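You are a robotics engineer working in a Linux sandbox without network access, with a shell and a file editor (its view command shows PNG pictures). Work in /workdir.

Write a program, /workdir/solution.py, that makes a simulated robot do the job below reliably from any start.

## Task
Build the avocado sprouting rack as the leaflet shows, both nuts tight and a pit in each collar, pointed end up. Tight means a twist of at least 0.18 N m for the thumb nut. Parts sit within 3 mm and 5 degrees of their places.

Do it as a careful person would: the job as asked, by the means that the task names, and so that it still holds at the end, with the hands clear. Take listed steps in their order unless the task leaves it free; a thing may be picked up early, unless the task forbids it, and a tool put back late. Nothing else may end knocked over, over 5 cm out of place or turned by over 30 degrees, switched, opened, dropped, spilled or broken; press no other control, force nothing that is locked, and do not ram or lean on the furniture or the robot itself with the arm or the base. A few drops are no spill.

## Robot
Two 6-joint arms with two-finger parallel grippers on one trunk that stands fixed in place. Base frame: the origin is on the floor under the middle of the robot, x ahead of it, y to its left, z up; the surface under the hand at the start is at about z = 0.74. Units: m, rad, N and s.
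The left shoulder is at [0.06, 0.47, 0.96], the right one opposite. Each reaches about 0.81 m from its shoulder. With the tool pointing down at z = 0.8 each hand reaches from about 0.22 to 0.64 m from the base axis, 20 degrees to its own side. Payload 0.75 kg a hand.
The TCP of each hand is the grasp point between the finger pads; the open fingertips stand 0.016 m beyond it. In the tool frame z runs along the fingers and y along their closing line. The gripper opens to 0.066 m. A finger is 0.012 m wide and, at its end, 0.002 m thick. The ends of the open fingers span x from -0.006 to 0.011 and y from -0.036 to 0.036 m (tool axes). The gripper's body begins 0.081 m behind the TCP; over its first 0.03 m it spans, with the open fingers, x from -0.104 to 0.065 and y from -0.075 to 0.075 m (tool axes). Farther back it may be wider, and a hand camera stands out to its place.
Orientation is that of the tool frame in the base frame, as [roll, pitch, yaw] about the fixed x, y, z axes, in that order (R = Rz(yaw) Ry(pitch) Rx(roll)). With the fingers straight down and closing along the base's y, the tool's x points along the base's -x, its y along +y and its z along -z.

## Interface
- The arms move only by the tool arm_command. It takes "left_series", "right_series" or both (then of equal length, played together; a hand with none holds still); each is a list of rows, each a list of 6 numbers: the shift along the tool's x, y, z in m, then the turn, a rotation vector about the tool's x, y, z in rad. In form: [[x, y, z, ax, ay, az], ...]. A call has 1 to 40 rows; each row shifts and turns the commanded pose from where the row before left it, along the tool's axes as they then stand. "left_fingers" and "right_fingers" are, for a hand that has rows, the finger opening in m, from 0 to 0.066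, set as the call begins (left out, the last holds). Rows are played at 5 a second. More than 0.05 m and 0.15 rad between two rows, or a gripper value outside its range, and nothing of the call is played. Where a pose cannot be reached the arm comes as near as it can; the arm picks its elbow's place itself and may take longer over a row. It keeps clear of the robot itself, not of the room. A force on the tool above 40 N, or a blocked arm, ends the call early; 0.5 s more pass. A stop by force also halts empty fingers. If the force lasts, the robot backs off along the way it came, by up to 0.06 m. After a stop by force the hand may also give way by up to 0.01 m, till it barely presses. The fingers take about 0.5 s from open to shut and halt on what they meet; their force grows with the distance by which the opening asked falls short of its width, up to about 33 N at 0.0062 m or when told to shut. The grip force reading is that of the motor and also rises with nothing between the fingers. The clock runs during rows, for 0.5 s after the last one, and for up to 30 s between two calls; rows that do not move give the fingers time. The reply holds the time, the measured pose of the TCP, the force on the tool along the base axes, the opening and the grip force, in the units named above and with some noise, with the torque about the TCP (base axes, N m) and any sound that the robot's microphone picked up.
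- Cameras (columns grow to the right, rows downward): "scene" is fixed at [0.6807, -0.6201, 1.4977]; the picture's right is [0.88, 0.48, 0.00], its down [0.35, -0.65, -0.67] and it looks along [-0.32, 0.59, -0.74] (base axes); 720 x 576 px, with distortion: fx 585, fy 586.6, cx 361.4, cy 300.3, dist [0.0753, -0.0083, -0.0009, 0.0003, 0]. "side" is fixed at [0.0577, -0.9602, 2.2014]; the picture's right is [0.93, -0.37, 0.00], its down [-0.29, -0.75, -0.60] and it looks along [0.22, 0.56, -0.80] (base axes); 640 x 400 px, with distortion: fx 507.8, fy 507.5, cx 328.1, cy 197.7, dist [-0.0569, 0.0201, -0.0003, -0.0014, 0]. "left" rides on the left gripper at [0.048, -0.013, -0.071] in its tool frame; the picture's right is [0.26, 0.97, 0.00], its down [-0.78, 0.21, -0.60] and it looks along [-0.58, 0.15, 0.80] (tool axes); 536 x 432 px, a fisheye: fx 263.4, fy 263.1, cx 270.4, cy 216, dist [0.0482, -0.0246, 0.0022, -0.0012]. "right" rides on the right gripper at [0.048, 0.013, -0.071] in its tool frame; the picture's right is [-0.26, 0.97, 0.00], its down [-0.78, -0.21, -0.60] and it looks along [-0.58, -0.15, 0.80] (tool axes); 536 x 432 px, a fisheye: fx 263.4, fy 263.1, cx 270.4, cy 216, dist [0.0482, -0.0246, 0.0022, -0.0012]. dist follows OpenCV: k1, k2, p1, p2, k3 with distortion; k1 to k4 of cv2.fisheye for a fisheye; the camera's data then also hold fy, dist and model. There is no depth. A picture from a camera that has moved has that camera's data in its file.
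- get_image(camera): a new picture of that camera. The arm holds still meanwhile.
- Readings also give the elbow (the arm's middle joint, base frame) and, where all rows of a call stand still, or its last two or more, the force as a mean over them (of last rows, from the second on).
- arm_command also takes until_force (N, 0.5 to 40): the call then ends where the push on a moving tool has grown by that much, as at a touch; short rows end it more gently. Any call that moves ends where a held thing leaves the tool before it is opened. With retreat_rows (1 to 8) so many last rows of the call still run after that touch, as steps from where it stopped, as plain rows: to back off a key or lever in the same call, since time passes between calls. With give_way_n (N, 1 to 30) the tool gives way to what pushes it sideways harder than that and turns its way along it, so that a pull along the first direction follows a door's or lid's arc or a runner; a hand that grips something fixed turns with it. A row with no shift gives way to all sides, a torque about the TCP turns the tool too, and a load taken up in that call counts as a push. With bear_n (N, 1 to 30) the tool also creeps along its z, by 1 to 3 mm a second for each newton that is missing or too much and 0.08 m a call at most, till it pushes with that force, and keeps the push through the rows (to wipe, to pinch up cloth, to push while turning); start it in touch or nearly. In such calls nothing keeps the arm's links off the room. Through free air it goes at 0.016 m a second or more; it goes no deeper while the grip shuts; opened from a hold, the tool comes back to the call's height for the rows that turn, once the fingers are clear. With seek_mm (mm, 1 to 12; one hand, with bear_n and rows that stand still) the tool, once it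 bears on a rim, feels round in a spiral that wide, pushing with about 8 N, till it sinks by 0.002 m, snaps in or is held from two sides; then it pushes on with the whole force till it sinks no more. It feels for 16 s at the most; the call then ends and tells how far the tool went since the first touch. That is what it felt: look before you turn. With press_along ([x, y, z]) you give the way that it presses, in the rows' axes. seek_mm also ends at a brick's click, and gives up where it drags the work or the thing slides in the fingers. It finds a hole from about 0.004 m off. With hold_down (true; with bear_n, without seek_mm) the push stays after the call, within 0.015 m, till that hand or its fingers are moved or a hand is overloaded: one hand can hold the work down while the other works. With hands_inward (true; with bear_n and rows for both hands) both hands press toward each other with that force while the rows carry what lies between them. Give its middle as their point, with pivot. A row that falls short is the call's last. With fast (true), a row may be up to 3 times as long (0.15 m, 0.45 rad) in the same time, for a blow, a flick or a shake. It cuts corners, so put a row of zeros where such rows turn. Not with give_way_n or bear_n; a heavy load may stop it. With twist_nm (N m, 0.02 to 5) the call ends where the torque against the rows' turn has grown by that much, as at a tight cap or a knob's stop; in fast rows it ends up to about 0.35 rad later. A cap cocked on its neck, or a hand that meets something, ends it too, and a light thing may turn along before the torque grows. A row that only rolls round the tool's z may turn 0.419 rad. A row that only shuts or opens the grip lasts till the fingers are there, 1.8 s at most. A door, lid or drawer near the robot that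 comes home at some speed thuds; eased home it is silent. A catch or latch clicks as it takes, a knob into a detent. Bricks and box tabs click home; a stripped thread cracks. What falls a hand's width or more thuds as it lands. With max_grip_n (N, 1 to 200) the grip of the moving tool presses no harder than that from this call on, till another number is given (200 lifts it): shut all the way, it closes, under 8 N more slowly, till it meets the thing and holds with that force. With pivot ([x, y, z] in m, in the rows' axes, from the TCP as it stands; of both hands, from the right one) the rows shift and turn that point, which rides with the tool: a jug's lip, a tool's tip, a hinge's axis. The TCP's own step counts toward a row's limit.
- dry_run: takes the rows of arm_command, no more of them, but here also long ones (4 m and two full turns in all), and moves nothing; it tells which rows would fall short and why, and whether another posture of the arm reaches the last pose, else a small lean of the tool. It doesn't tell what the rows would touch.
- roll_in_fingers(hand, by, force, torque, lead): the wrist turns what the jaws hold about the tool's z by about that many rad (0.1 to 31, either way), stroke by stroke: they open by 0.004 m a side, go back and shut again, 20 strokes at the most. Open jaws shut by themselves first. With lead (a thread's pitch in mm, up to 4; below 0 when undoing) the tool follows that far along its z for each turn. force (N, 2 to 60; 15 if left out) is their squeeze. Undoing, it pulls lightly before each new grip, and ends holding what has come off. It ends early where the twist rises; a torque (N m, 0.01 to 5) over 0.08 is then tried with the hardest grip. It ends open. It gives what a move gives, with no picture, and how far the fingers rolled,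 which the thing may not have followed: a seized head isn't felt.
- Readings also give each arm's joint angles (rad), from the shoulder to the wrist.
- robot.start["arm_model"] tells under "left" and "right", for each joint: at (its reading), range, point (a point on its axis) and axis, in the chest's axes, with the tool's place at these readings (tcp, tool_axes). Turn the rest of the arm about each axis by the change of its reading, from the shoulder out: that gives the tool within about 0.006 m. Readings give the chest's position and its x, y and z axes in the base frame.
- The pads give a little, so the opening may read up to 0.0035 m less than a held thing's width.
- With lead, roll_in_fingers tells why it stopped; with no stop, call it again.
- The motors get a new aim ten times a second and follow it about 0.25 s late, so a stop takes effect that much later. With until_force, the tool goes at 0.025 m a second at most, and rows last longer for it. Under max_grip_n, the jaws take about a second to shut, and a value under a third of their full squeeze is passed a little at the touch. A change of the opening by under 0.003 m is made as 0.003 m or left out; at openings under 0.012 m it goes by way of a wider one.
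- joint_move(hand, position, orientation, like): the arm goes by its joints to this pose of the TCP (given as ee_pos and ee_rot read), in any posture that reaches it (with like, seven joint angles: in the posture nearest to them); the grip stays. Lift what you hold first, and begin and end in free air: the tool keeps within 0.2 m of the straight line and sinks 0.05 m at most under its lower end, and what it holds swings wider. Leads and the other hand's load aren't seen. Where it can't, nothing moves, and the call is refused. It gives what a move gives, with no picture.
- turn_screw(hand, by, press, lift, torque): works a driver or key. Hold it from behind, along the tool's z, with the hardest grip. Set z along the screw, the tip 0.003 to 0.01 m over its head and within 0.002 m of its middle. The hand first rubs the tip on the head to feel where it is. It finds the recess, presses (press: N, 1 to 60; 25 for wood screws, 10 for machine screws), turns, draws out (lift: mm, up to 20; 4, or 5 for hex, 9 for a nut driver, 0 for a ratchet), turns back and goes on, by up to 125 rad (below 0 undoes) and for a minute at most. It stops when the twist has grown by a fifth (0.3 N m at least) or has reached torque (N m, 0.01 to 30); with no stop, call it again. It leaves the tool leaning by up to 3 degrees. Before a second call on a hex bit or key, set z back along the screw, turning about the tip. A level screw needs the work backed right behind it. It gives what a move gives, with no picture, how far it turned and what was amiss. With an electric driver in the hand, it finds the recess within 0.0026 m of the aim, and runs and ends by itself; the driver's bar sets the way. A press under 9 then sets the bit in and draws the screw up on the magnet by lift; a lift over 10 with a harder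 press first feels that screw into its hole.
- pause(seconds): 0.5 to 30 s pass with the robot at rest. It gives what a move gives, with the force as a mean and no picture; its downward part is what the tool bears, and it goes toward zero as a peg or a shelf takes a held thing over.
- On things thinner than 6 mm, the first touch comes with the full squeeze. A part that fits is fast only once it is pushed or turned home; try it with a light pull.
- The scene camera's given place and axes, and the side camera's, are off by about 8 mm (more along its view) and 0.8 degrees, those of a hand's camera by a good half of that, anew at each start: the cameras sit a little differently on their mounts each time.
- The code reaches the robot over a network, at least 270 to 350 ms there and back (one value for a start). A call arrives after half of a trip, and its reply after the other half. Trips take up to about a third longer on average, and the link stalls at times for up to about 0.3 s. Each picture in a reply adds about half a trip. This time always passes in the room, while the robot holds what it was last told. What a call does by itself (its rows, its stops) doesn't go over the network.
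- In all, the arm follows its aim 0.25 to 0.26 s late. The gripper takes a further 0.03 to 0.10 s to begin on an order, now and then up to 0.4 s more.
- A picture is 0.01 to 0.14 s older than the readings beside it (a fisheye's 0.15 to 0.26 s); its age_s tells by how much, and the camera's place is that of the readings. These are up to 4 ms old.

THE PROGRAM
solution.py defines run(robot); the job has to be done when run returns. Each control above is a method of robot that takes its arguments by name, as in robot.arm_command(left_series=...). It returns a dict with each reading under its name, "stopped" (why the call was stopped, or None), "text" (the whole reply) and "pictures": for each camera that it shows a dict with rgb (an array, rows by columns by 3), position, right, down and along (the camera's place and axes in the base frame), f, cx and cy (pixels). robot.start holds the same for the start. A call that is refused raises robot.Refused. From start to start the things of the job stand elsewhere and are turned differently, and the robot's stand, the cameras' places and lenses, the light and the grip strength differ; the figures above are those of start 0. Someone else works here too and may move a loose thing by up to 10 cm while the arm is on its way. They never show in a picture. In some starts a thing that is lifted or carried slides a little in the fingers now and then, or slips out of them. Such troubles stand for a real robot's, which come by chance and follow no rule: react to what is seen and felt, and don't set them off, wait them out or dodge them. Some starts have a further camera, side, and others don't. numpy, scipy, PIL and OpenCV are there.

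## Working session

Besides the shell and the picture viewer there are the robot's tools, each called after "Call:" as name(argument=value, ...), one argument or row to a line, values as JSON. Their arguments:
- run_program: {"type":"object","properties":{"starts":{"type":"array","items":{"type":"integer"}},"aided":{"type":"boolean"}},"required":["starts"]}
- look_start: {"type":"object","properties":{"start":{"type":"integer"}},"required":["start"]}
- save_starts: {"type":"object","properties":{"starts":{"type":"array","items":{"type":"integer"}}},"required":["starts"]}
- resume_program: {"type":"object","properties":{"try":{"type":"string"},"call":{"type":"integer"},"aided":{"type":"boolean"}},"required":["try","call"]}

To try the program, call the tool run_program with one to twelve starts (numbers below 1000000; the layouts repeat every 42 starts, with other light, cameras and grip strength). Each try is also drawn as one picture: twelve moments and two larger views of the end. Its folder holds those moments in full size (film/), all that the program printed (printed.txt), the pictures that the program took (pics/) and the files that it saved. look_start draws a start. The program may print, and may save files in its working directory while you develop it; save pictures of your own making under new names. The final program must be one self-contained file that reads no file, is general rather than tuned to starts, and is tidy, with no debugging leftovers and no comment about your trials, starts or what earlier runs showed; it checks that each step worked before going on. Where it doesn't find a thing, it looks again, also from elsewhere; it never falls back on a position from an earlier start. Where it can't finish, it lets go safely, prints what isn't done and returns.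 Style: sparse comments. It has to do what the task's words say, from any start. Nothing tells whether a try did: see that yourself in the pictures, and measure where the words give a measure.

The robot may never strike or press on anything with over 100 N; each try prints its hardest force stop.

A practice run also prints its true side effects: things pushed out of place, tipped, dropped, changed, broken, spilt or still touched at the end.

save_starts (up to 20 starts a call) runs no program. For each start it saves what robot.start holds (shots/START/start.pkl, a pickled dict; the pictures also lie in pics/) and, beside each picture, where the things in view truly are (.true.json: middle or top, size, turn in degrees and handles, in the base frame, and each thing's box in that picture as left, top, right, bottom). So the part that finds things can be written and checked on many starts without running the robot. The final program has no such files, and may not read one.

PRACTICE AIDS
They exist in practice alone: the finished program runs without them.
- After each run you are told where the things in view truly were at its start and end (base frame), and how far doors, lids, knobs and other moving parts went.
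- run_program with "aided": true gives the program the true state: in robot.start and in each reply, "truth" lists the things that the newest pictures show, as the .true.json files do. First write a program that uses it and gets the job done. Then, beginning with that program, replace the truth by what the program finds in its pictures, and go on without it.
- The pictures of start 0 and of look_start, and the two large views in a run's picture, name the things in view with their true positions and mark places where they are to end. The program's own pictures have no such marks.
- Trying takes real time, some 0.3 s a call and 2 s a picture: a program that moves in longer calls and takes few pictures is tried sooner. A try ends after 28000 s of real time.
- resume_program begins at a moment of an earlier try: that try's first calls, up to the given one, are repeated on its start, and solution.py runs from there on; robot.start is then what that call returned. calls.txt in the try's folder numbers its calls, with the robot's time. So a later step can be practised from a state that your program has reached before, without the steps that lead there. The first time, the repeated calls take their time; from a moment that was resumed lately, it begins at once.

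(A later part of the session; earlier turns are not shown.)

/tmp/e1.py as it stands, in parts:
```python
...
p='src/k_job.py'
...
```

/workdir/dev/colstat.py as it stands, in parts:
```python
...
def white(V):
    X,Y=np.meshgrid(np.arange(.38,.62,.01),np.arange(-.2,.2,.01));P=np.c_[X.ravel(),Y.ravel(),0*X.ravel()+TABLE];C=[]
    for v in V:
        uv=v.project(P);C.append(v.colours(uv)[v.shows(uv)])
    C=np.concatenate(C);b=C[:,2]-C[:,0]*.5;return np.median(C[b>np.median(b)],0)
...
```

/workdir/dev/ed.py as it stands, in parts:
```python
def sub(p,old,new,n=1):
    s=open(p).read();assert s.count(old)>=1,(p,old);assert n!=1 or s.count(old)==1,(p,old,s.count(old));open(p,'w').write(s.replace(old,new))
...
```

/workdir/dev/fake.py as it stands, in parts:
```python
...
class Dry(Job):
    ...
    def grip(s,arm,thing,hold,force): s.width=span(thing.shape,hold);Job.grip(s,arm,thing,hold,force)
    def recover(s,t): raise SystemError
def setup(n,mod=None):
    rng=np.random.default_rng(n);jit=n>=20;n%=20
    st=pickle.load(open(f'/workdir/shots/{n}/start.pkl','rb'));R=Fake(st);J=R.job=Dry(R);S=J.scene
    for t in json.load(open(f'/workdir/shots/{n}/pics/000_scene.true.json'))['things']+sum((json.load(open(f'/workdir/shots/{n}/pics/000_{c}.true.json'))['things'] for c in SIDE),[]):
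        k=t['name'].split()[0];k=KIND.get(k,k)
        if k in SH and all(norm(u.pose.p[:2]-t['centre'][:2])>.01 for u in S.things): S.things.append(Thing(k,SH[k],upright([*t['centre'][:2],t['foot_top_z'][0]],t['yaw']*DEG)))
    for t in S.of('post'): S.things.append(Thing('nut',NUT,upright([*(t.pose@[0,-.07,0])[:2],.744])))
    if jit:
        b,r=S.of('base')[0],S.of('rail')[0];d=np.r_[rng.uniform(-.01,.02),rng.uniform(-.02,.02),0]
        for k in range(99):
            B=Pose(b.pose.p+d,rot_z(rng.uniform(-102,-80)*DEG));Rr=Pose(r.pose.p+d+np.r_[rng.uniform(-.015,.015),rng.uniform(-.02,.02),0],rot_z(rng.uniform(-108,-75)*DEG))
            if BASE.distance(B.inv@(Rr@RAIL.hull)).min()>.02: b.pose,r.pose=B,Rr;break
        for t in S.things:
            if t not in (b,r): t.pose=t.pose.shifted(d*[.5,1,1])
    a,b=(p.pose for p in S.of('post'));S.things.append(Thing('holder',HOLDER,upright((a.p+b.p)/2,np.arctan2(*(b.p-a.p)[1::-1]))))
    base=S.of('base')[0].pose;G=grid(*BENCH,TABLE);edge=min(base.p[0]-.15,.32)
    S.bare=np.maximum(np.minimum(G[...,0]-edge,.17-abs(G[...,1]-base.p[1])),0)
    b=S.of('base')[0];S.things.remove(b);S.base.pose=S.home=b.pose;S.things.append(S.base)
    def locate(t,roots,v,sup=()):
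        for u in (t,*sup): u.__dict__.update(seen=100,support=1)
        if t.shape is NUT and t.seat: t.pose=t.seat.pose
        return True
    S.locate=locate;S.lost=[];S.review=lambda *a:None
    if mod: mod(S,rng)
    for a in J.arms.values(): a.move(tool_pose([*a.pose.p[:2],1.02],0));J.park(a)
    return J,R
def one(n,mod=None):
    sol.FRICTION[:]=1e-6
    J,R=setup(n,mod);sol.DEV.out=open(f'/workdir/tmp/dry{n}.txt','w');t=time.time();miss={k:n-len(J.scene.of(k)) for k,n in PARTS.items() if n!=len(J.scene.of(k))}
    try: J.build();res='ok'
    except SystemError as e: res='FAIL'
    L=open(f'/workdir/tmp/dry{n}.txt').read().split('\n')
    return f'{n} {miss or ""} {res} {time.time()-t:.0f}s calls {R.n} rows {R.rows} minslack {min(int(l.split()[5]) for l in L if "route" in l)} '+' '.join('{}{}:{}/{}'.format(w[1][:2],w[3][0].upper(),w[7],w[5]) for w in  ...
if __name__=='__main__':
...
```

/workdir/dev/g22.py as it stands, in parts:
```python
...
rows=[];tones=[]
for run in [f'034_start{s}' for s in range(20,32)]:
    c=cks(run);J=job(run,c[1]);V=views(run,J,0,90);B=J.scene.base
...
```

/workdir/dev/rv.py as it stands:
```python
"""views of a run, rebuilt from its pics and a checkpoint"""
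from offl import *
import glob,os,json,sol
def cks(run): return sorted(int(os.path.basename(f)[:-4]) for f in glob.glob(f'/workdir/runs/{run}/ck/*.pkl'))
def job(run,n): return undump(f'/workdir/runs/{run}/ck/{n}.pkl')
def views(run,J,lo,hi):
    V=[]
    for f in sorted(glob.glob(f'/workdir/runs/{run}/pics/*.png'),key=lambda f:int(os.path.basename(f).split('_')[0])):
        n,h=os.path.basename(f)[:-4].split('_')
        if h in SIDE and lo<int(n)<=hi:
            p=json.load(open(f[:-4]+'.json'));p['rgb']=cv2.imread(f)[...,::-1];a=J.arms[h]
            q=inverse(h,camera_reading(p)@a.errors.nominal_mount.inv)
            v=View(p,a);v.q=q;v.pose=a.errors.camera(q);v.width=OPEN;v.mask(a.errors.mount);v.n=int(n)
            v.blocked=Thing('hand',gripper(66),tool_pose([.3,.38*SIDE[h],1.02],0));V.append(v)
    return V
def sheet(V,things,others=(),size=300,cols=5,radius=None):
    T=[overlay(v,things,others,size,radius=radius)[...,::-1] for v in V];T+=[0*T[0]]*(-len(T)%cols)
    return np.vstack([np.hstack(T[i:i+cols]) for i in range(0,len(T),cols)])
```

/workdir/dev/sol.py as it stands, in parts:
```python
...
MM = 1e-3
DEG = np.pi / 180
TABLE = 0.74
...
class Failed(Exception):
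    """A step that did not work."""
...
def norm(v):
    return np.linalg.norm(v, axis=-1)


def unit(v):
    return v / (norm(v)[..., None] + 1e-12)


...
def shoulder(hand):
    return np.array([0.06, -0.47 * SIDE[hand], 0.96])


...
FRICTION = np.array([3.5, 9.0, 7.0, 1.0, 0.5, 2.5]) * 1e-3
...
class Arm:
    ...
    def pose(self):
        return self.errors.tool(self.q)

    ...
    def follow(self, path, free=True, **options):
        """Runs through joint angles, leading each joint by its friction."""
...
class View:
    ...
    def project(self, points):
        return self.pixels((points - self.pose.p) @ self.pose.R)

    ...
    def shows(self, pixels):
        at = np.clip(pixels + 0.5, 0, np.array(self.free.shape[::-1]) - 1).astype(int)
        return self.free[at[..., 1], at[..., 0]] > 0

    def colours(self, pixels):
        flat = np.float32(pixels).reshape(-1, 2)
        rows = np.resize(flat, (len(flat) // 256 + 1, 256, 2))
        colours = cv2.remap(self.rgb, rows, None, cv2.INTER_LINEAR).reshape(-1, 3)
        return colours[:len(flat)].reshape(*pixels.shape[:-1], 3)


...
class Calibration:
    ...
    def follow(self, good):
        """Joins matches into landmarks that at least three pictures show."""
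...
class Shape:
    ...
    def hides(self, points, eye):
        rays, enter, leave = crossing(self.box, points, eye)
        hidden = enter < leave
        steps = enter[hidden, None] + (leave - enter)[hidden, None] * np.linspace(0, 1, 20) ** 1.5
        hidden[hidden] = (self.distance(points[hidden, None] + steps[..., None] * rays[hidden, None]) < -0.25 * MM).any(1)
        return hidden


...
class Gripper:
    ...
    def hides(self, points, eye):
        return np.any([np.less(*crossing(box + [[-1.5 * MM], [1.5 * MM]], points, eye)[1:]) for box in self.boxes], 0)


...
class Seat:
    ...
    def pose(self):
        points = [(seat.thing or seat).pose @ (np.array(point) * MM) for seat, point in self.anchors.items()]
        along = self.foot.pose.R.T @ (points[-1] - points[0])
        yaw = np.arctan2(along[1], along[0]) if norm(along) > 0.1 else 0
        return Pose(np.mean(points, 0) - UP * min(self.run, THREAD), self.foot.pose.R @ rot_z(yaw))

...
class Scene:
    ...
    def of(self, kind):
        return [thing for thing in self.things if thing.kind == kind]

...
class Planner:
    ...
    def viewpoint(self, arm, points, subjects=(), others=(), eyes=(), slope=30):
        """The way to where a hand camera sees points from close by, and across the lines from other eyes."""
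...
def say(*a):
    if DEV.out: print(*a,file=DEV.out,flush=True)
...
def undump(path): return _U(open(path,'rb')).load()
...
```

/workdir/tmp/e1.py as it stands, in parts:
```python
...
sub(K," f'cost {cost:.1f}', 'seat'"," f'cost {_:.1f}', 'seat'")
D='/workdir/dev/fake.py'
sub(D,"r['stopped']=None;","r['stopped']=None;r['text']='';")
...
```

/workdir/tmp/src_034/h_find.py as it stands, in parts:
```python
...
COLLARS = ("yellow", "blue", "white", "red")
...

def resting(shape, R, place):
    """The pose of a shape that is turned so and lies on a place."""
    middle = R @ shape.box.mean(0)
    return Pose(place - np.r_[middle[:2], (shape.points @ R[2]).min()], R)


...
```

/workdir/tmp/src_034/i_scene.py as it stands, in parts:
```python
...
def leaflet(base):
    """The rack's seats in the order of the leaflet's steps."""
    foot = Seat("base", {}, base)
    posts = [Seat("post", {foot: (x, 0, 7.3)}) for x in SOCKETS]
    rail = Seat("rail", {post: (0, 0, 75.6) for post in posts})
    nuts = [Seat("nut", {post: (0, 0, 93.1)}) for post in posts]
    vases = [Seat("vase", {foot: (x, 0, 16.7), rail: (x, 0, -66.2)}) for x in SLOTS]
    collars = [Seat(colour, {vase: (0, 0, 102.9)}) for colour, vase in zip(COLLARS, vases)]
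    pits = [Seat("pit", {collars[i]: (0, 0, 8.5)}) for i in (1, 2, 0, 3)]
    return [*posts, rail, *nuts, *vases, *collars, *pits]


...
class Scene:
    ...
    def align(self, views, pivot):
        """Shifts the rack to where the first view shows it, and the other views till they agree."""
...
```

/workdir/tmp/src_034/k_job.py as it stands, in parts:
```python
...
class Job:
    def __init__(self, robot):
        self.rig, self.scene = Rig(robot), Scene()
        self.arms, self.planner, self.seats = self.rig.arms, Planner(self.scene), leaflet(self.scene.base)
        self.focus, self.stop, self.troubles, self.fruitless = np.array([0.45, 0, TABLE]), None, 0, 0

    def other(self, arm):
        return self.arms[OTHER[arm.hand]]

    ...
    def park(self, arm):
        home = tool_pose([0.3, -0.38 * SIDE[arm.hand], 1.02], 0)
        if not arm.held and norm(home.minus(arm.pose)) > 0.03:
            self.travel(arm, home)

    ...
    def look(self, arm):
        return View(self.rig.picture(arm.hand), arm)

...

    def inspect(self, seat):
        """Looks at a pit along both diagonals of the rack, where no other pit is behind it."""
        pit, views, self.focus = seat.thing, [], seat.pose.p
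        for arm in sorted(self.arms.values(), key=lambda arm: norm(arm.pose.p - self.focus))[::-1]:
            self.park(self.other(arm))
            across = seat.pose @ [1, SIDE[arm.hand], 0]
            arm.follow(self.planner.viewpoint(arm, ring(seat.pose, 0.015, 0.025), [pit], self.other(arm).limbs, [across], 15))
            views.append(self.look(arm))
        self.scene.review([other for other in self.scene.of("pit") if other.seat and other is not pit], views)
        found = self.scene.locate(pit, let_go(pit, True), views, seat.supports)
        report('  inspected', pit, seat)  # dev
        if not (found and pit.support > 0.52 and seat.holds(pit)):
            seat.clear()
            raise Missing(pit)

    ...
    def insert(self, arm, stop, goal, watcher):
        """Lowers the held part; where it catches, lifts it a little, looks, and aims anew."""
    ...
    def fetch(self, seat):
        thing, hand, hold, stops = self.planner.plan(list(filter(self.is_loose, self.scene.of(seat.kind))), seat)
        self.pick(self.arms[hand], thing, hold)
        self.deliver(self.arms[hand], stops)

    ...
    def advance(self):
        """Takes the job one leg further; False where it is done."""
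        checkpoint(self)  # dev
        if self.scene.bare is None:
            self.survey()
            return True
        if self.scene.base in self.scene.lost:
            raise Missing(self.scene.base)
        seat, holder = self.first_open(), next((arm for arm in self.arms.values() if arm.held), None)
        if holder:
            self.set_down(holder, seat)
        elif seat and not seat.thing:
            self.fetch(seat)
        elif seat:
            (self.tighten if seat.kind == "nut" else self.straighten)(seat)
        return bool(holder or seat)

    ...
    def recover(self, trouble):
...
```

View /workdir/start0/pics/000_scene.png

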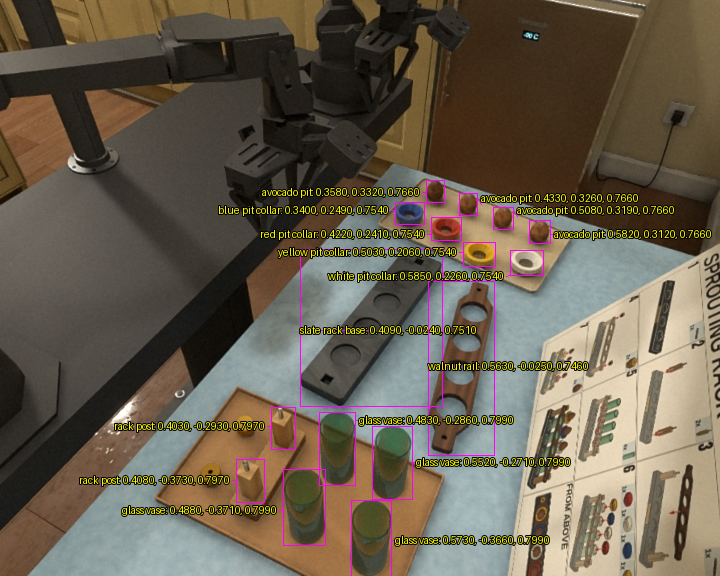

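View /workdir/tmp/leaf.png

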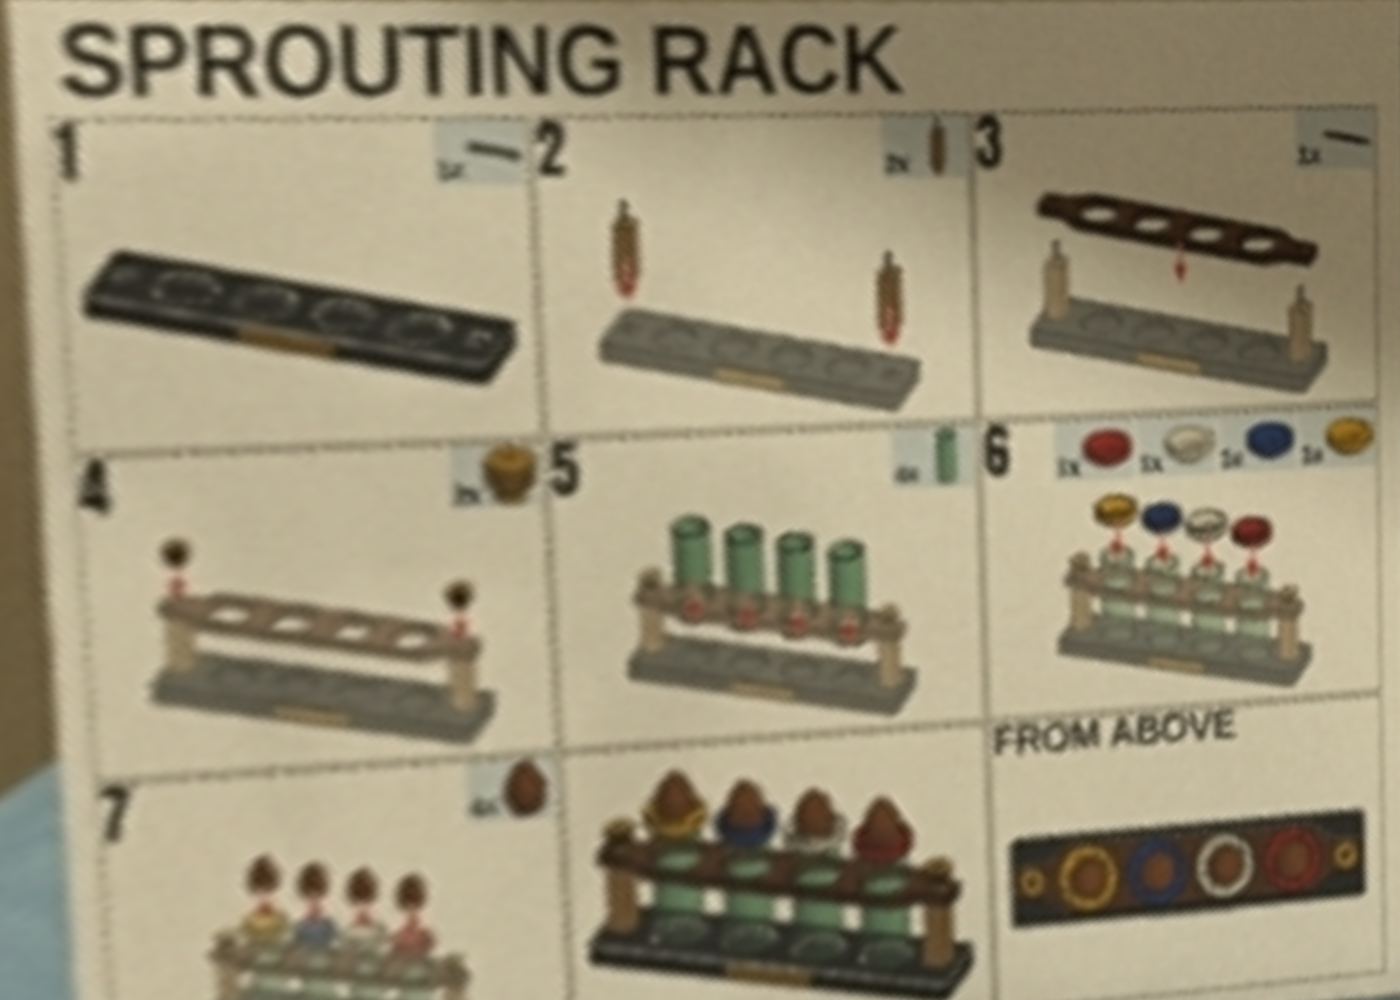

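```bash
cd /workdir; cat tmp/leafs.py; cat src/f_shapez.py; cat src/g_fit.py | sed -n 1,129p
```

```text
import pickle,numpy as np,cv2,json
def proj(p,X):
    R=np.array([p['right'],p['down'],p['along']]);Xc=(X-p['position'])@R.T
    x=Xc[...,0]/Xc[...,2];y=Xc[...,1]/Xc[...,2]
    if p['model']=='fisheye':
        r=np.hypot(Xc[...,0],Xc[...,1]);t=np.arctan2(r,Xc[...,2]);k=p['dist']
        td=t*(1+k[0]*t**2+k[1]*t**4+k[2]*t**6+k[3]*t**8)
        return np.stack([p['cx']+p['f']*td*Xc[...,0]/r,p['cy']+p['fy']*td*Xc[...,1]/r],-1)
    k1,k2,p1,p2,k3=p['dist'];r2=x*x+y*y;a=1+k1*r2+k2*r2*r2+k3*r2**3
    return np.stack([p['cx']+p['f']*(x*a+2*p1*x*y+p2*(r2+2*x*x)),p['cy']+p['fy']*(y*a+p1*(r2+2*y*y)+2*p2*x*y)],-1)
ims=[]
for i in range(20):
    s=pickle.load(open(f'shots/{i}/start.pkl','rb'))
    d=json.load(open(f'shots/{i}/pics/000_scene.true.json'))
    b=[t for t in d['things'] if 'rail' in t['name']]
    c=np.array(b[0]['centre']) if b else np.array([.6,-.03,.75])
    u,v=np.meshgrid(np.linspace(.28,-.28,380),np.linspace(.36,-.04,270))
    X=np.stack([c[0]+.17+v*.45,c[1]+u,.74+v*.89],-1)
    p=s['pictures']['scene']
    m=proj(p,X).astype(np.float32)
    im=cv2.remap(p['rgb'],m[...,0],m[...,1],cv2.INTER_CUBIC)
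    cv2.putText(im,str(i),(5,25),0,.8,(255,255,0),2)
    ims.append(im)
cv2.imwrite('tmp/leafs.png',np.vstack([np.hstack(ims[k*5:k*5+5]) for k in range(4)])[...,::-1])
SLOTS = np.array([-99, -33, 33, 99])
SOCKETS = np.array([-152, 152])

# In mm, as the cameras see them: chamfers are left out.
BASE = Shape(Sweep([(164, 39), (168.2, 37.9), (171.3, 34.8), (172.4, 30.6)], [(0, 0), (0, 20.7)]),
             *(Sweep("round", [(23.5, 16), (23.5, 20.7)], x, hole=True) for x in SLOTS),
             *(Sweep("square", [(7.5, 5.5), (7.5, 20.7)], x, hole=True) for x in SOCKETS))
RAIL = Shape(Sweep([(118, 29.9), (140, 14.9), (166, 14.9), (170, 10.8)], [(0, 0.5), (0, 10.6)]),
             *(Sweep("round", [(23, 0.5), (23, 10.6)], x, hole=True) for x in SLOTS),
             *(Sweep("round", [(3.3, 0.5), (3.3, 10.6)], x, hole=True) for x in SOCKETS))
POST = Shape(Sweep("square", [(6.8, 0.3), (6.8, 15), (9.8, 15), (9.8, 74.3)]), Sweep("round", [(2.5, 74.3), (2.5, 96)]))
LIMB = Shape(Sweep("round", [(40, 0), (40, 320)]), spacing=40 * MM)
TRUNK = Shape(Sweep("round", [(125, 800), (125, 1400)]), Sweep([(150, 600), (151, 599)], [(0, 700), (0, 830)]), spacing=0.1)
COLUMN = Shape(Sweep("round", [(110, -160), (110, 60)]), spacing=0.1)
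HOLDER = Shape(Sweep([(60, 20), (60.1, 19.9)], [(0, -4), (0, 15)]))
NUT = Shape(Sweep("round", [(8.3, 0), (8.3, 7.2), (12.2, 7.2), (12.2, 19.7)]), Sweep("round", [(3.1, 0), (3.1, 19.7)], hole=True))
VASE = Shape(Sweep("round", [(21.9, 0), (21.9, 109.7)]), Sweep("round", [(19.8, 5), (19.8, 109.7)], hole=True))
COLLAR = Shape(Sweep("round", [(17.4, 0), (17.4, 8.2), (27.5, 8.2), (27.5, 19.6)]),
               Sweep("round", [(12.7, 0), (12.7, 10), (21.2, 19.6)], hole=True))
PIT = Shape(Sweep("round", [(7, 0), (12.4, 2.5), (15.5, 7), (17.1, 12), (17.5, 18), (16.6, 25), (13.6, 32), (9.2, 38.5),
                            (4.8, 42.5), (1, 44.5)]))
BALL = UP * 17.5 * MM  # the middle of a pit's round end


# ---------------------------------------------------------------- fitting shapes to pictures

DICE = np.random.default_rng(0).normal(size=(1500, 6)) * np.linspace(0, 1.3, 1500)[:, None]


def spread(shift, angle, frame=np.eye(3), lever=np.zeros(3)):
    """Square root of a pose's covariance, from spreads in mm and degrees along a frame's axes and about a pivot."""
    root = np.kron(np.eye(2), frame) * np.r_[np.ones(3) * shift * MM, np.ones(3) * angle * DEG]
    root[:3] += np.cross(root[3:], lever, axis=0)
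    return root


class Thing:
    """A shape at a pose, with the number of edge points that its last fit saw, the share it met, and its colour's."""

    DETAIL = 130

    def __init__(self, kind, shape, pose):
        self.kind, self.shape, self.pose = kind, shape, pose
        self.support = self.seen = self.tint = 0.0
        self.seat = None

    @property
    def middle(self):
        return self.pose @ self.shape.box.mean(0)

    @property
    def hull(self):
        return self.pose @ self.shape.hull

    @property
    def merit(self):
        return self.support + 0.3 * min(self.tint, 0.6)

    @property
    def present(self):
        return self.seen >= 25 and self.support > 0.35 and self.merit > 0.5

    @property
    def gone(self):
        return self.seen >= 80 and self.merit < 0.42

    def distance(self, points):
        return self.shape.distance(self.pose.inv @ points)

    def hides(self, points, eye):
        return self.shape.hides(self.pose.inv @ points, self.pose.inv @ eye)

    def outline(self, view, others=(), most=260):
        """Points and tangents, in its own frame, of the edges that a view should show."""
        shape, eye = self.shape, self.pose.inv @ view.pose.p
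        at = shape.outline(eye)
        at = at[view.shows(view.project(self.pose @ shape.points[at]))]
        rays = eye - shape.points[at]
        pixels = view.focal[0] * shape.lengths[at] * norm(np.cross(shape.tangents[at], rays)) / norm(rays) ** 2
        at = at[np.diff(np.cumsum(pixels) // max(2.5, pixels.sum() / most), prepend=0) > 0]
        for thing in [self, view.blocked] + [t for t in others if t is not self]:
            at = at[~thing.hides(self.pose @ shape.points[at], view.pose.p)]
        return shape.points[at], shape.tangents[at]

    def edges(self, view, outline, reach):
        return Edges(view, self.pose @ outline[0], outline[1] @ self.pose.R.T, reach)

    def outlines(self, views, others):
        found = [(view, self.outline(view, others)) for view in views]
        return [(view, outline) for view, outline in found if len(outline[0]) >= 6]


class Sketch(Thing):
    """The edges that one view should show of several things, to be fitted as a whole about a pivot."""

    DETAIL = 300

    def __init__(self, things, pivot, view, others):
        super().__init__("sketch", None, Pose(pivot))
        lines = [(thing.pose, *thing.outline(view, others)) for thing in things]
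        self.points = np.vstack([pose @ points - pivot for pose, points, _ in lines])
        self.tangents = np.vstack([tangents @ pose.R.T for pose, _, tangents in lines])

    def outline(self, view, others=()):
        return self.points, self.tangents


def search(thing, views, root, others=()):
    """Moves a thing to where its edges best meet those in the pictures, trying poses all over the given spread."""
    start = thing.pose
    for scale in (1, 0.5, 0.22, 0.1):
        trials = scale * DICE @ root.T
        score = -0.5 * (np.linalg.solve(root, (trials + thing.pose.minus(start)).T) ** 2).sum(0)
        for view, outline in thing.outlines(views, others):
            outline = [o[::1 + len(o) // thing.DETAIL] for o in outline]
            shifts = thing.edges(view, outline, 1).by_pose(thing.pose.p) @ trials.T
            size = np.percentile(abs(shifts[:, -100:]), 70)
            reach = int(min(3 * size + 3, 60))
            contrast = thing.edges(view, outline, reach).contrast
            merit = cv2.GaussianBlur(contrast ** 2 / (contrast ** 2 + 0.12 ** 2), (0, 1), max(0.6, size / 7))
            merit = np.pad(merit - merit.mean(1, keepdims=True), ((0, 0), (1, 1)))
            at = np.clip(shifts + reach + 2.5, 0, 2 * reach + 4).astype(int)
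            score += 0.7 * np.take_along_axis(merit, at, 1).sum(0)
        thing.pose = thing.pose.plus(trials[score.argmax()])


def refine(roots, views, others=()):
    """Fits things, each within its spread, to the edges; all views but the first may give way a little."""
    bodies = list(roots) + list(views)
    before = [b.pose for b in bodies]
    loose = [*roots.values(), spread(0.01, 0.01), *[spread(1.5, 0.25)] * (len(views) - 1)]
    prior = block_diag(*[np.linalg.inv(root @ root.T) for root in loose])
    for reach in (6, 4, 3, 3, 3):
        if reach != 4:
            outlines = {thing: thing.outlines(views, others) for thing in roots}
        normal, gradient = prior.copy(), prior @ np.concatenate([b.pose.minus(p) for b, p in zip(bodies, before)])
        for i, thing in enumerate(roots):
            thing.support = thing.seen = 0
            for view, outline in outlines[thing]:
                edges = thing.edges(view, outline, reach)
                offset, strength = edges.nearest()
                J = np.hstack([edges.by_pose(thing.pose.p), -edges.by_pose(view.pose.p)])
                weight = 0.3 * strength / (0.4 ** 2 + (1.5 * offset / reach) ** 2) / (1 + (offset / reach) ** 2 * 4)
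                at = np.r_[6 * i + np.arange(6), 6 * bodies.index(view) + np.arange(6)]
                normal[np.ix_(at, at)] += J.T * weight @ J
                gradient[at] -= J.T @ (weight * offset)
                thing.support += (strength * np.exp(-offset ** 2)).sum()
                thing.seen += len(offset)
            thing.support /= max(thing.seen, 1)
        for body, step in zip(bodies, np.linalg.solve(normal, -gradient).reshape(-1, 6)):
            body.pose = body.pose.plus(step)
```

```bash
cd /workdir/dev; cat > g23.py <<'E'
from rv import *
for run in [f'034_start{s}' for s in range(20,32)]+[f'032_start{s}' for s in (2,4,5,9,12,16)]:
    c=cks(run);J=job(run,c[1]);V=views(run,J,0,90);B=J.scene.base;out=[]
    def patch(xs):
        x,z=np.meshgrid(xs,np.arange(8,16.1,2));return B.pose@(np.dstack([x,0*x-39,z]).reshape(-1,3)*MM)
    L,S=patch(np.arange(-32,33,4)),patch(np.r_[-120:-55:8,56:121:8]);c0=L.mean(0);n=-B.pose.R[:,1]
    W=sorted([v for v in V if v.shows(v.project(L)).all()],key=lambda v:-(unit(v.pose.p-c0)@n)/norm(v.pose.p-c0))[:2]
    for v in W:
        def tone(P):
            px=v.project(P);l=np.log((v.colours(px[v.shows(px)])+8)/(v.white+8));return np.median(l[:,[0,2,1]]-l[:,1:2]*[1,1,0],0).round(2)
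        out.append(f'{unit(v.pose.p-c0)@n:.2f} {tone(L)} {tone(S)}')
    print(run,' | '.join(out))
E
python3 g23.py
```

```text
034_start20 0.49 [-0.01  0.01 -1.17] [-0.01  0.   -1.24] | 0.48 [-0.05  0.03 -1.25] [-0.05  0.03 -1.28]
034_start21 0.29 [ 0.17 -0.37 -0.58] [-0.01  0.01 -0.97] | 0.21 [ 0.16 -0.32 -0.5 ] [ 0.   -0.   -0.84]
034_start22 0.57 [ 0.03 -0.01 -1.05] [ 0.02 -0.02 -1.16] | 0.35 [ 0.02 -0.02 -0.92] [ 0.01 -0.   -0.97]
034_start23 0.60 [ 0.25 -0.74 -0.79] [ 0.01 -0.01 -1.27] | 0.57 [ 0.21 -0.66 -0.75] [-0.02  0.01 -1.25]
034_start24 0.39 [ 0.22 -0.55 -0.44] [ 0.01 -0.02 -0.88] | 0.38 [ 0.2  -0.52 -0.65] [-0.   -0.   -1.05]
034_start25 0.28 [ 0.15 -0.38 -0.58] [-0.    0.   -1.04] | 0.29 [ 0.2  -0.44 -0.64] [ 0.02 -0.02 -1.11]
034_start26 0.35 [ 0.18 -0.43 -0.57] [-0.02  0.02 -1.06] | 0.35 [ 0.21 -0.47 -0.55] [ 0.   -0.01 -0.98]
034_start27 0.48 [-0.01 -0.   -1.33] [-0.   -0.01 -1.36] | 0.43 [-0.03 -0.01 -1.21] [-0.   -0.01 -1.2 ]
034_start28 0.41 [ 0.24 -0.59 -0.71] [ 0.02 -0.02 -1.12] | 0.40 [ 0.25 -0.56 -0.51] [ 0.03 -0.02 -0.94]
034_start29 0.58 [ 0.24 -0.72 -0.79] [-0.01  0.   -1.33] | 0.52 [ 0.21 -0.63 -0.77] [-0.02  0.02 -1.27]
034_start30 0.25 [ 0.23 -0.41 -0.66] [ 0.03 -0.04 -1.06] | 0.25 [ 0.21 -0.39 -0.66] [ 0.02 -0.03 -1.01]
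034_start31 0.53 [ 0.25 -0.73 -0.88] [ 0.   -0.01 -1.33] | 0.52 [ 0.23 -0.71 -0.84] [-0.   -0.01 -1.31]
032_start2 0.52 [ 0.25 -0.68 -0.86] [ 0.01 -0.01 -1.33] | 0.53 [ 0.24 -0.68 -0.76] [ 0.   -0.01 -1.23]
032_start4 0.54 [ 0.25 -0.73 -0.85] [ 0.   -0.01 -1.31] | 0.52 [ 0.23 -0.7  -0.89] [-0.   -0.01 -1.39]
032_start5 0.30 [ 0.22 -0.4  -0.69] [ 0.01 -0.03 -1.05] | 0.27 [ 0.2  -0.38 -0.74] [ 0.03 -0.03 -1.09]
032_start9 0.42 [ 0.21 -0.58 -0.73] [-0.01 -0.01 -1.27] | 0.41 [ 0.21 -0.54 -0.76] [-0.01 -0.   -1.21]
032_start12 0.46 [ 0.23 -0.63 -0.83] [-0.    0.02 -1.28] | 0.49 [ 0.24 -0.65 -0.73] [-0.   -0.01 -1.28]
032_start16 0.49 [ 0.23 -0.65 -0.75] [-0.   -0.01 -1.3 ] | 0.48 [ 0.21 -0.63 -0.84] [-0.02  0.   -1.37]
```

```bash
cd /workdir/dev; cat > g24.py <<'E'
from rv import *
x,z=np.meshgrid(np.r_[-96:-55:8,-32:33:8,56:97:8],(8,11,14));F=np.c_[x.ravel(),0*x.ravel()-40,z.ravel()]*MM;mid=abs(F[:,0])<.04
for run in [f'034_start{s}' for s in range(20,32)]:
    out=[]
    for f in sorted(glob.glob(f'/workdir/runs/{run}/ov/*.pkl'))[::2]:
        roots,before,W,things=undump(f);B=[t for t in things if t.kind=='base']
        if not B: continue
        B=B[0];P=B.pose@F
        for v in W:
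            c=unit(v.pose.p-P.mean(0))@-B.pose.R[:,1];px=v.project(P)
            if c>.3 and v.shows(px).all() and not any(t.hides(P,v.pose.p).any() for t in things+[v.blocked]):
                v.rgb=np.float32(v.rgb);l=np.log(v.colours(px)+8);w=l[:,0]-l[:,2]
                out.append((c,np.median(w[mid])-np.median(w[~mid]),np.median(l[~mid,1])-np.log(v.white[1]+8)))
    o=np.array(out);print(run,len(o),*(f'{a:.1f}:'+(f'{o[m,1].min():.2f}..{o[m,1].max():.2f}({o[m,2].max():.1f})' if (m:=(o[:,0]>a)&(o[:,0]<a+.2)).any() else '-') for a in (.3,.5,.7,.9)) if len(o) else '')
E
OMP_NUM_THREADS=1 python3 g24.py
```

```text
034_start20 11 0.3:-0.06..0.09(-1.0) 0.5:-0.00..0.11(-1.2) 0.7:0.00..0.01(-1.4) 0.9:-
034_start21 6 0.3:0.61..0.97(-1.1) 0.5:- 0.7:- 0.9:-
034_start22 4 0.3:-0.01..0.04(-1.2) 0.5:0.02..0.02(-1.4) 0.7:- 0.9:-
034_start23 4 0.3:0.45..0.48(-1.3) 0.5:- 0.7:1.10..1.11(-1.5) 0.9:-
034_start24 1 0.3:0.82..0.82(-1.2) 0.5:- 0.7:- 0.9:-
034_start25 4 0.3:0.72..0.73(-1.3) 0.5:0.89..1.05(-1.2) 0.7:- 0.9:-
034_start26 5 0.3:0.68..0.79(-1.1) 0.5:0.84..0.90(-1.3) 0.7:- 0.9:-
034_start27 6 0.3:-0.02..0.11(-1.3) 0.5:0.01..0.01(-1.6) 0.7:-0.02..-0.02(-1.6) 0.9:-
034_start28 4 0.3:0.62..0.89(-0.9) 0.5:- 0.7:- 0.9:-
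034_start29 3 0.3:0.60..0.73(-1.2) 0.5:1.01..1.01(-1.3) 0.7:- 0.9:-
034_start30 4 0.3:1.05..1.05(-1.3) 0.5:0.95..1.03(-1.3) 0.7:- 0.9:-
034_start31 3 0.3:0.54..0.54(-1.2) 0.5:0.92..0.95(-1.5) 0.7:- 0.9:-
```

```bash
cd /workdir; cat > tmp/e8.py <<'E'
import sys;sys.path.insert(0,'/workdir/dev')
from ed import *
sub('/workdir/src/f_shapez.py','''SOCKETS = np.array([-152, 152])
''','''SOCKETS = np.array([-152, 152])
LABEL, BESIDE_LABEL = (np.array([(x, -40, z) for x in xs for z in (8, 11, 14)]) * MM for xs in (np.r_[-32:33:8], np.r_[-96:-55:8, 56:97:8]))
''')
sub('/workdir/src/h_find.py','''def resting(shape, R, place):''','''def warmth(points, view):
    """The middle value of log red/blue at some points, or NaN where the view does not show them."""
    pixels = view.project(points)
    light = np.log(view.colours(pixels) + 8)[view.shows(pixels)]
    return np.median(light[:, 0] - light[:, 2]) if 2 * len(light) > len(points) else np.nan


def resting(shape, R, place):''')
sub('/workdir/src/i_scene.py','''    """The rack's seats in the order of the leaflet's steps."""''','''    """The rack's seats in the order of the leaflet's steps, with the base's label towards the robot."""''')
sub('/workdir/src/k_job.py','''        self.focus, self.stop, self.troubles, self.fruitless = np.array([0.45, 0, TABLE]), None, 0, 0
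''','''        self.focus, self.stop, self.troubles, self.fruitless = np.array([0.45, 0, TABLE]), None, 0, 0
        self.label_read = False
''')
sub('/workdir/src/k_job.py','''    def inspect(self, seat):''','''    def read_label(self):
        """Looks for the brass label on the base's near side; where that is plain, the collars go the other way round."""
        base, self.focus = self.scene.base, self.scene.base.pose.p
        for arm in sorted(self.arms.values(), key=lambda arm: norm(shoulder(arm.hand) - self.focus)):
            with contextlib.suppress(NoWay):
                self.park(self.other(arm))
                arm.follow(self.planner.viewpoint(arm, base.pose @ LABEL, (), self.other(arm).limbs, [base.pose @ [1, 0, 0]]))
                view = self.look(arm)
                self.scene.align([view], self.focus)
                brass = warmth(base.pose @ LABEL, view) - warmth(base.pose @ BESIDE_LABEL, view)
                say('label', arm.hand, round(brass, 2), 'facing', round(unit(view.pose.p - base.pose @ LABEL.mean(0)) @ -base.pose.R[:, 1], 2), self.scene.astray)  # dev
                if not self.scene.astray and (abs(brass) < 0.2 or brass > 0.35):
                    collars = [seat for seat in self.seats if seat.kind in COLLARS]
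                    for seat, colour in zip(collars, COLLARS if brass > 0.35 else COLLARS[::-1]):
                        seat.kind = colour
                    self.label_read = True
                    return
        raise Failed("the base's label is not made out")

    def inspect(self, seat):''')
sub('/workdir/src/k_job.py','''        elif seat and not seat.thing:
            self.fetch(seat)''','''        elif seat and seat.kind in COLLARS and not self.label_read:
            self.read_label()
        elif seat and not seat.thing:
            self.fetch(seat)''')
sub('/workdir/dev/fake.py','''    def recover(s,t): raise SystemError''','''    def recover(s,t): raise SystemError
    def inspect(s,seat): seat.thing.pose=seat.pose''')
sub('/workdir/dev/fake.py','''    S.locate=locate;''','''    S.align=lambda *a:None;sol.warmth=lambda P,v:(n%2)*(len(P)==27)
    S.locate=locate;''')
sub('/workdir/dev/fake.py',"l.startswith(('tighten','TROUBLE','LIMIT'))","l.startswith(('label','TROUBLE','LIMIT'))")
E
python3 tmp/e8.py; python3 dev/build.py; cd dev; time OMP_NUM_THREADS=1 python3 fake.py $(seq 0 39) | awk '{s=$1" "$2" "$3" "$9; for(i=10;i<=NF;i++) if ($i ~ /^(ye|bl|wh|re)[LR]/ || $i !~ /:/) s=s" "$i; print s}'
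```

```text
Still running in the background as job /tmp/bash_jobs.1000/00971a297443 (pid 14896).
```

```bash
cd /workdir; J=/tmp/bash_jobs.1000/00971a297443; cat $J/rc 2>/dev/null; cat $J/stdout | cut -c1-220; cat $J/stderr; ps aux | grep fake.py | head -5; grep -n "read_label\|label_read" src/k_job.py
```

```text
0
0 ok 44s -1 reL:0/0.0 whL:10/0.5 blL:25/1.2 yeL:35/3.1 label right 0 facing 0.87 False
1 ok 54s -1 yeL:10/0.2 blL:25/1.2 whL:35/2.9 reL:20/5.9 reR:20/1.0 label right 1 facing 0.87 False
2 ok 35s -1 reL:0/0.0 whL:10/0.6 blL:20/0.8 yeL:30/1.7 label left 0 facing 0.87 False
3 ok 37s -1 yeL:25/1.1 blL:35/2.6 whL:35/7.8 whR:10/0.2 reL:10/4.7 reR:10/0.4 label right 1 facing 0.87 False
4 ok 37s -2 reL:10/0.4 whL:25/1.3 blL:35/2.7 yeL:10/5.4 yeR:20/1.1 label right 0 facing 0.86 False
5 ok 46s -1 yeL:0/0.0 blL:0/0.0 whL:20/0.7 reL:30/1.7 label left 1 facing 0.87 False
6 ok 49s -1 reL:0/0.0 whL:10/0.2 blL:10/0.8 yeL:25/1.4 label left 0 facing 0.85 False
7 ok 44s -1 yeL:10/0.2 blL:20/0.8 whL:30/2.3 reL:20/6.1 reR:20/0.9 label right 1 facing 0.86 False
8 ok 32s 0 reL:30/2.1 whL:40/8.7 blL:10/4.7 blR:10/0.3 yeL:25/6.0 yeR:0/0.1 label right 0 facing 0.87 False
9 ok 40s -3 yeL:10/0.2 blL:20/0.8 whL:30/2.0 reL:25/6.1 reR:20/0.8 label right 1 facing 0.86 False
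10 ok 43s -1 reL:0/0.1 whL:10/0.4 blL:25/1.2 yeL:30/3.6 label right 0 facing 0.85 False
11 ok 47s -1 yeL:20/0.7 blL:30/1.7 whL:40/5.0 reL:20/6.3 reR:25/1.3 label right 1 facing 0.86 False
12 ok 43s -1 reL:30/1.6 whL:40/4.2 blR:35/3.2 yeL:20/5.1 yeR:10/0.2 label right 0 facing 0.86 False
13 ok 52s 0 yeL:0/0.0 blL:10/0.3 whL:20/0.8 reL:35/2.8 label right 1 facing 0.87 False
14 ok 36s -8 reL:20/0.7 whL:25/1.5 blL:40/3.5 yeL:10/4.7 yeR:10/0.4 label right 0 facing 0.87 False
15 ok 32s -1 yeL:30/2.3 blL:45/5.8 whL:30/7.5 whR:20/0.8 reL:10/4.7 reR:10/0.4 label right 1 facing 0.86 False
16 ok 43s -12 reL:20/0.7 whL:30/2.2 blL:10/5.3 blR:20/1.1 yeL:20/5.3 yeR:0/0.3 label right 0 facing 0.86 False
17 ok 36s -1 yeL:0/0.0 blL:10/0.2 whL:20/0.9 reL:35/2.9 label left 1 facing 0.86 False
18 ok 43s 0 reL:0/0.0 whL:10/0.2 blL:10/0.3 yeL:25/1.2 label left 0 facing 0.71 False
19 ok 30s 0 yeL:30/1.8 blL:40/4.6 whL:35/8.4 whR:10/0.2 reL:10/4.7 reR:10/0.4 label right 1 facing 0.87 False
20 ok 44s -1 reL:0/0.0 whL:10/0.6 blL:25/1.2 yeL:35/2.8 label right 0 facing 0.85 False
21 ok 44s -1 yeL:10/0.2 blL:25/1.2 whL:40/3.2 reL:20/6.1 reR:25/1.3 label right 1 facing 0.86 False
22 ok 30s 0 reL:0/0.0 whL:10/0.7 blL:20/0.9 yeL:30/2.5 label left 0 facing 0.86 False
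23 ok 40s -11 yeL:25/1.4 blL:40/3.4 whL:35/7.9 whR:10/0.2 reL:10/4.7 reR:10/0.4 label right 1 facing 0.86 False
24 ok 37s -2 reL:10/0.3 whL:25/1.3 blL:35/2.8 yeL:20/5.5 yeR:0/0.5 label right 0 facing 0.87 False
25 ok 45s -1 yeL:0/0.0 blL:10/0.3 whL:20/0.7 reL:30/1.8 label right 1 facing 0.86 False
26 ok 47s 0 reL:0/0.0 whL:10/0.2 blL:20/0.8 yeL:30/1.9 label left 0 facing 0.85 False
27 ok 37s -12 yeL:10/0.5 blL:25/1.2 whL:35/2.6 reL:0/5.2 reR:20/1.0 label right 1 facing 0.85 False
28 ok 51s -10 reL:30/2.0 whL:40/8.1 blL:10/4.7 blR:10/0.4 yeL:25/6.0 yeR:0/0.2 label right 0 facing 0.86 False
29 ok 55s -1 yeL:10/0.2 blL:20/0.8 whL:30/1.7 reL:40/4.7 label right 1 facing 0.86 False
30 ok 43s 0 reL:0/0.0 whL:10/0.3 blL:25/1.2 yeL:35/3.9 label right 0 facing 0.85 False
31 ok 47s 0 yeL:20/0.9 blL:35/2.5 whL:30/7.8 whR:20/0.8 reL:20/5.6 reR:20/0.8 label right 1 facing 0.87 False
32 ok 40s -2 reL:25/1.3 whL:40/3.8 blR:35/3.2 yeL:20/5.0 yeR:10/0.2 label right 0 facing 0.86 False
33 ok 46s 0 yeL:0/0.0 blL:10/0.3 whL:20/0.8 reL:35/3.1 label right 1 facing 0.86 False
34 FAIL 5s -7 TROUBLE no hand can bring a rail to its place
35 ok 26s 0 yeL:35/2.7 blL:10/5.9 blR:25/1.6 whL:30/7.5 whR:20/0.8 reL:10/4.7 reR:10/0.4 label right 1 facing 0.86 False
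36 ok 43s -1 reL:20/0.7 whL:30/2.1 blL:10/5.7 blR:20/1.2 yeL:20/5.7 yeR:20/0.9 label right 0 facing 0.86 False
37 ok 35s 1 yeL:0/0.1 blL:10/0.3 whL:20/0.9 reL:30/2.2 label left 1 facing 0.85 False
38 ok 41s 0 reL:0/0.0 whL:10/0.3 blL:10/0.5 yeL:25/1.5 label left 0 facing 0.83 False
Trouble: no hand its place.
39 ok 37s 0 yeL:35/2.5 blL:10/5.1 blR:20/0.8 whL:35/8.6 whR:10/0.2 reL:10/4.7 reR:10/0.4 label right 1 facing 0.86 False

real	13m32.093s
user	25m55.065s
sys	0m1.856s
agent    15151  0.0  0.0   4320  2696 ?        S    17:12   0:00 grep fake.py
27:        self.label_read = False
135:    def read_label(self):
150:                    self.label_read = True
400:        elif seat and seat.kind in COLLARS and not self.label_read:
401:            self.read_label()
```

```bash
cd /workdir/dev; cat > g25.py <<'E'
from fake import *
from rv import cks,job
sol.FRICTION[:]=1e-6
def row(S):
    b,r=S.base.pose,S.of('rail')[0].pose
    return f'base {(b.p[:2]/MM).round()} {b.yaw/DEG:.0f} rail {(r.p[:2]/MM).round()} {r.yaw/DEG:.0f}'
J,R=setup(34);print('jit34',row(J.scene))
for n in range(20): J,R=setup(n);print(n,row(J.scene))
for s in range(20,32):
    run=f'034_start{s}';J=job(run,cks(run)[1]);print(s,row(J.scene))
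E
OMP_NUM_THREADS=1 python3 g25.py; cat ../tmp/dry34.txt | grep -v route | head -30
```

```text
jit34 base [493. -15.] -83 rail [606. -30.] -76
0 base [409. -24.] -93 rail [563. -25.] -79
1 base [412. -85.] -91 rail [561. -89.] -90
2 base [478.  67.] -88 rail [613.  96.] -91
3 base [494. -83.] -91 rail [641. -97.] -80
4 base [482. -28.] -95 rail [603. -33.] -87
5 base [402.  19.] -88 rail [522.  17.] -91
6 base [400.  14.] -100 rail [533.  36.] -95
7 base [449. -36.] -85 rail [613. -29.] -108
8 base [ 504. -128.] -87 rail [ 655. -138.] -94
9 base [450. -33.] -86 rail [570. -20.] -90
10 base [415. -21.] -102 rail [548. -35.] -93
11 base [460. -79.] -83 rail [598. -54.] -80
12 base [ 458. -134.] -97 rail [ 596. -133.] -92
13 base [397. -17.] -89 rail [548. -21.] -93
14 base [503. -30.] -88 rail [604. -46.] -87
15 base [552. -88.] -86 rail [649. -90.] -90
16 base [487. -72.] -86 rail [607. -76.] -96
17 base [460.  30.] -82 rail [603.  34.] -85
18 base [386.  29.] -90 rail [551.  22.] -90
19 base [ 502. -113.] -92 rail [ 642. -111.] -98
20 base [459.  15.] -80 rail [589.  17.] -92
21 base [ 387. -131.] -95 rail [ 556. -139.] -93
22 base [ 454. -129.] -85 rail [ 557. -125.] -91
23 base [506. -17.] -91 rail [623. -28.] -89
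24 base [445. -68.] -88 rail [558. -87.] -93
25 base [405. -79.] -90 rail [537. -64.] -101
26 base [435. -93.] -87 rail [568. -97.] -93
27 base [445. -53.] -101 rail [614. -50.] -72
28 base [445. -20.] -86 rail [564. -10.] -96
29 base [ 481. -135.] -94 rail [ 601. -139.] -87
30 base [394.  13.] -91 rail [555.  48.] -71
31 base [469. -85.] -111 rail [626. -84.] -93
pick post by right cost 4.4 tilt 10 heading 4 lean 0
      settled 0 [-0.1 -0.  -0. ]
      settled 0 [-0.1 -0.1  1. ]
    shut 0.02 0.0
  deliver post by right to [350.   2. 740.] cost 4.3 spot lean 0
      settled 1 [-0.  -0.   2.7]
    sunk to -2: [-0.1 -0.1 -2.6] 0.0 [0.4, -0.2, -0.3]
  placed post off [ 0.2 -0.1  0. ] lean 0.0 [0. 0.] holds 
pick post by left cost 0.2 tilt 10 heading -83 lean 0
      settled 0 [-0.   0.1 -0. ]
      settled 0 [-0.1  0.1  0.9]
    shut 0.02 0.0
  deliver post by left to [474. 136. 747.] cost 0.1 seat
      settled 0 [-0.1  0.1 -0. ]
      settled 1 [ 0.1 -0.1  0.6]
    sunk to 10: [-0.1  0.1 10. ] 0.0 [0.5, -0.3, 0.2]
    sunk to 6: [-0.1  0.1  6. ] 0.0 [0.5, -0.3, 0.2]
    sunk to 4: [-0.1  0.1  4. ] 0.0 [0.5, -0.3, 0.2]
    sunk to -2: [-0.1  0.1 -2.5] 0.0 [0.5, -0.3, 0.2]
    gap [-0.6  0.4 -2.6]
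  placed post off [0. 0. 0.] lean 0.0 [0. 0.] holds 
pick post by right cost 0.2 tilt 0 heading 4 lean 0
      settled 0 [-0.1 -0.  -0. ]
      settled 0 [-0.1 -0.   1. ]
    shut 0.02 0.0
  deliver post by right to [ 513. -166.  747.] cost 0.2 seat
      settled 0 [-0.1 -0.  -0. ]
      settled 1 [0.1 0.1 0.6]
    sunk to 10: [-0.1 -0.  10. ] 0.0 [0.4, -0.2, -0.3]
    sunk to 6: [-0.1 -0.   6. ] 0.0 [0.4, -0.2, -0.3]
```

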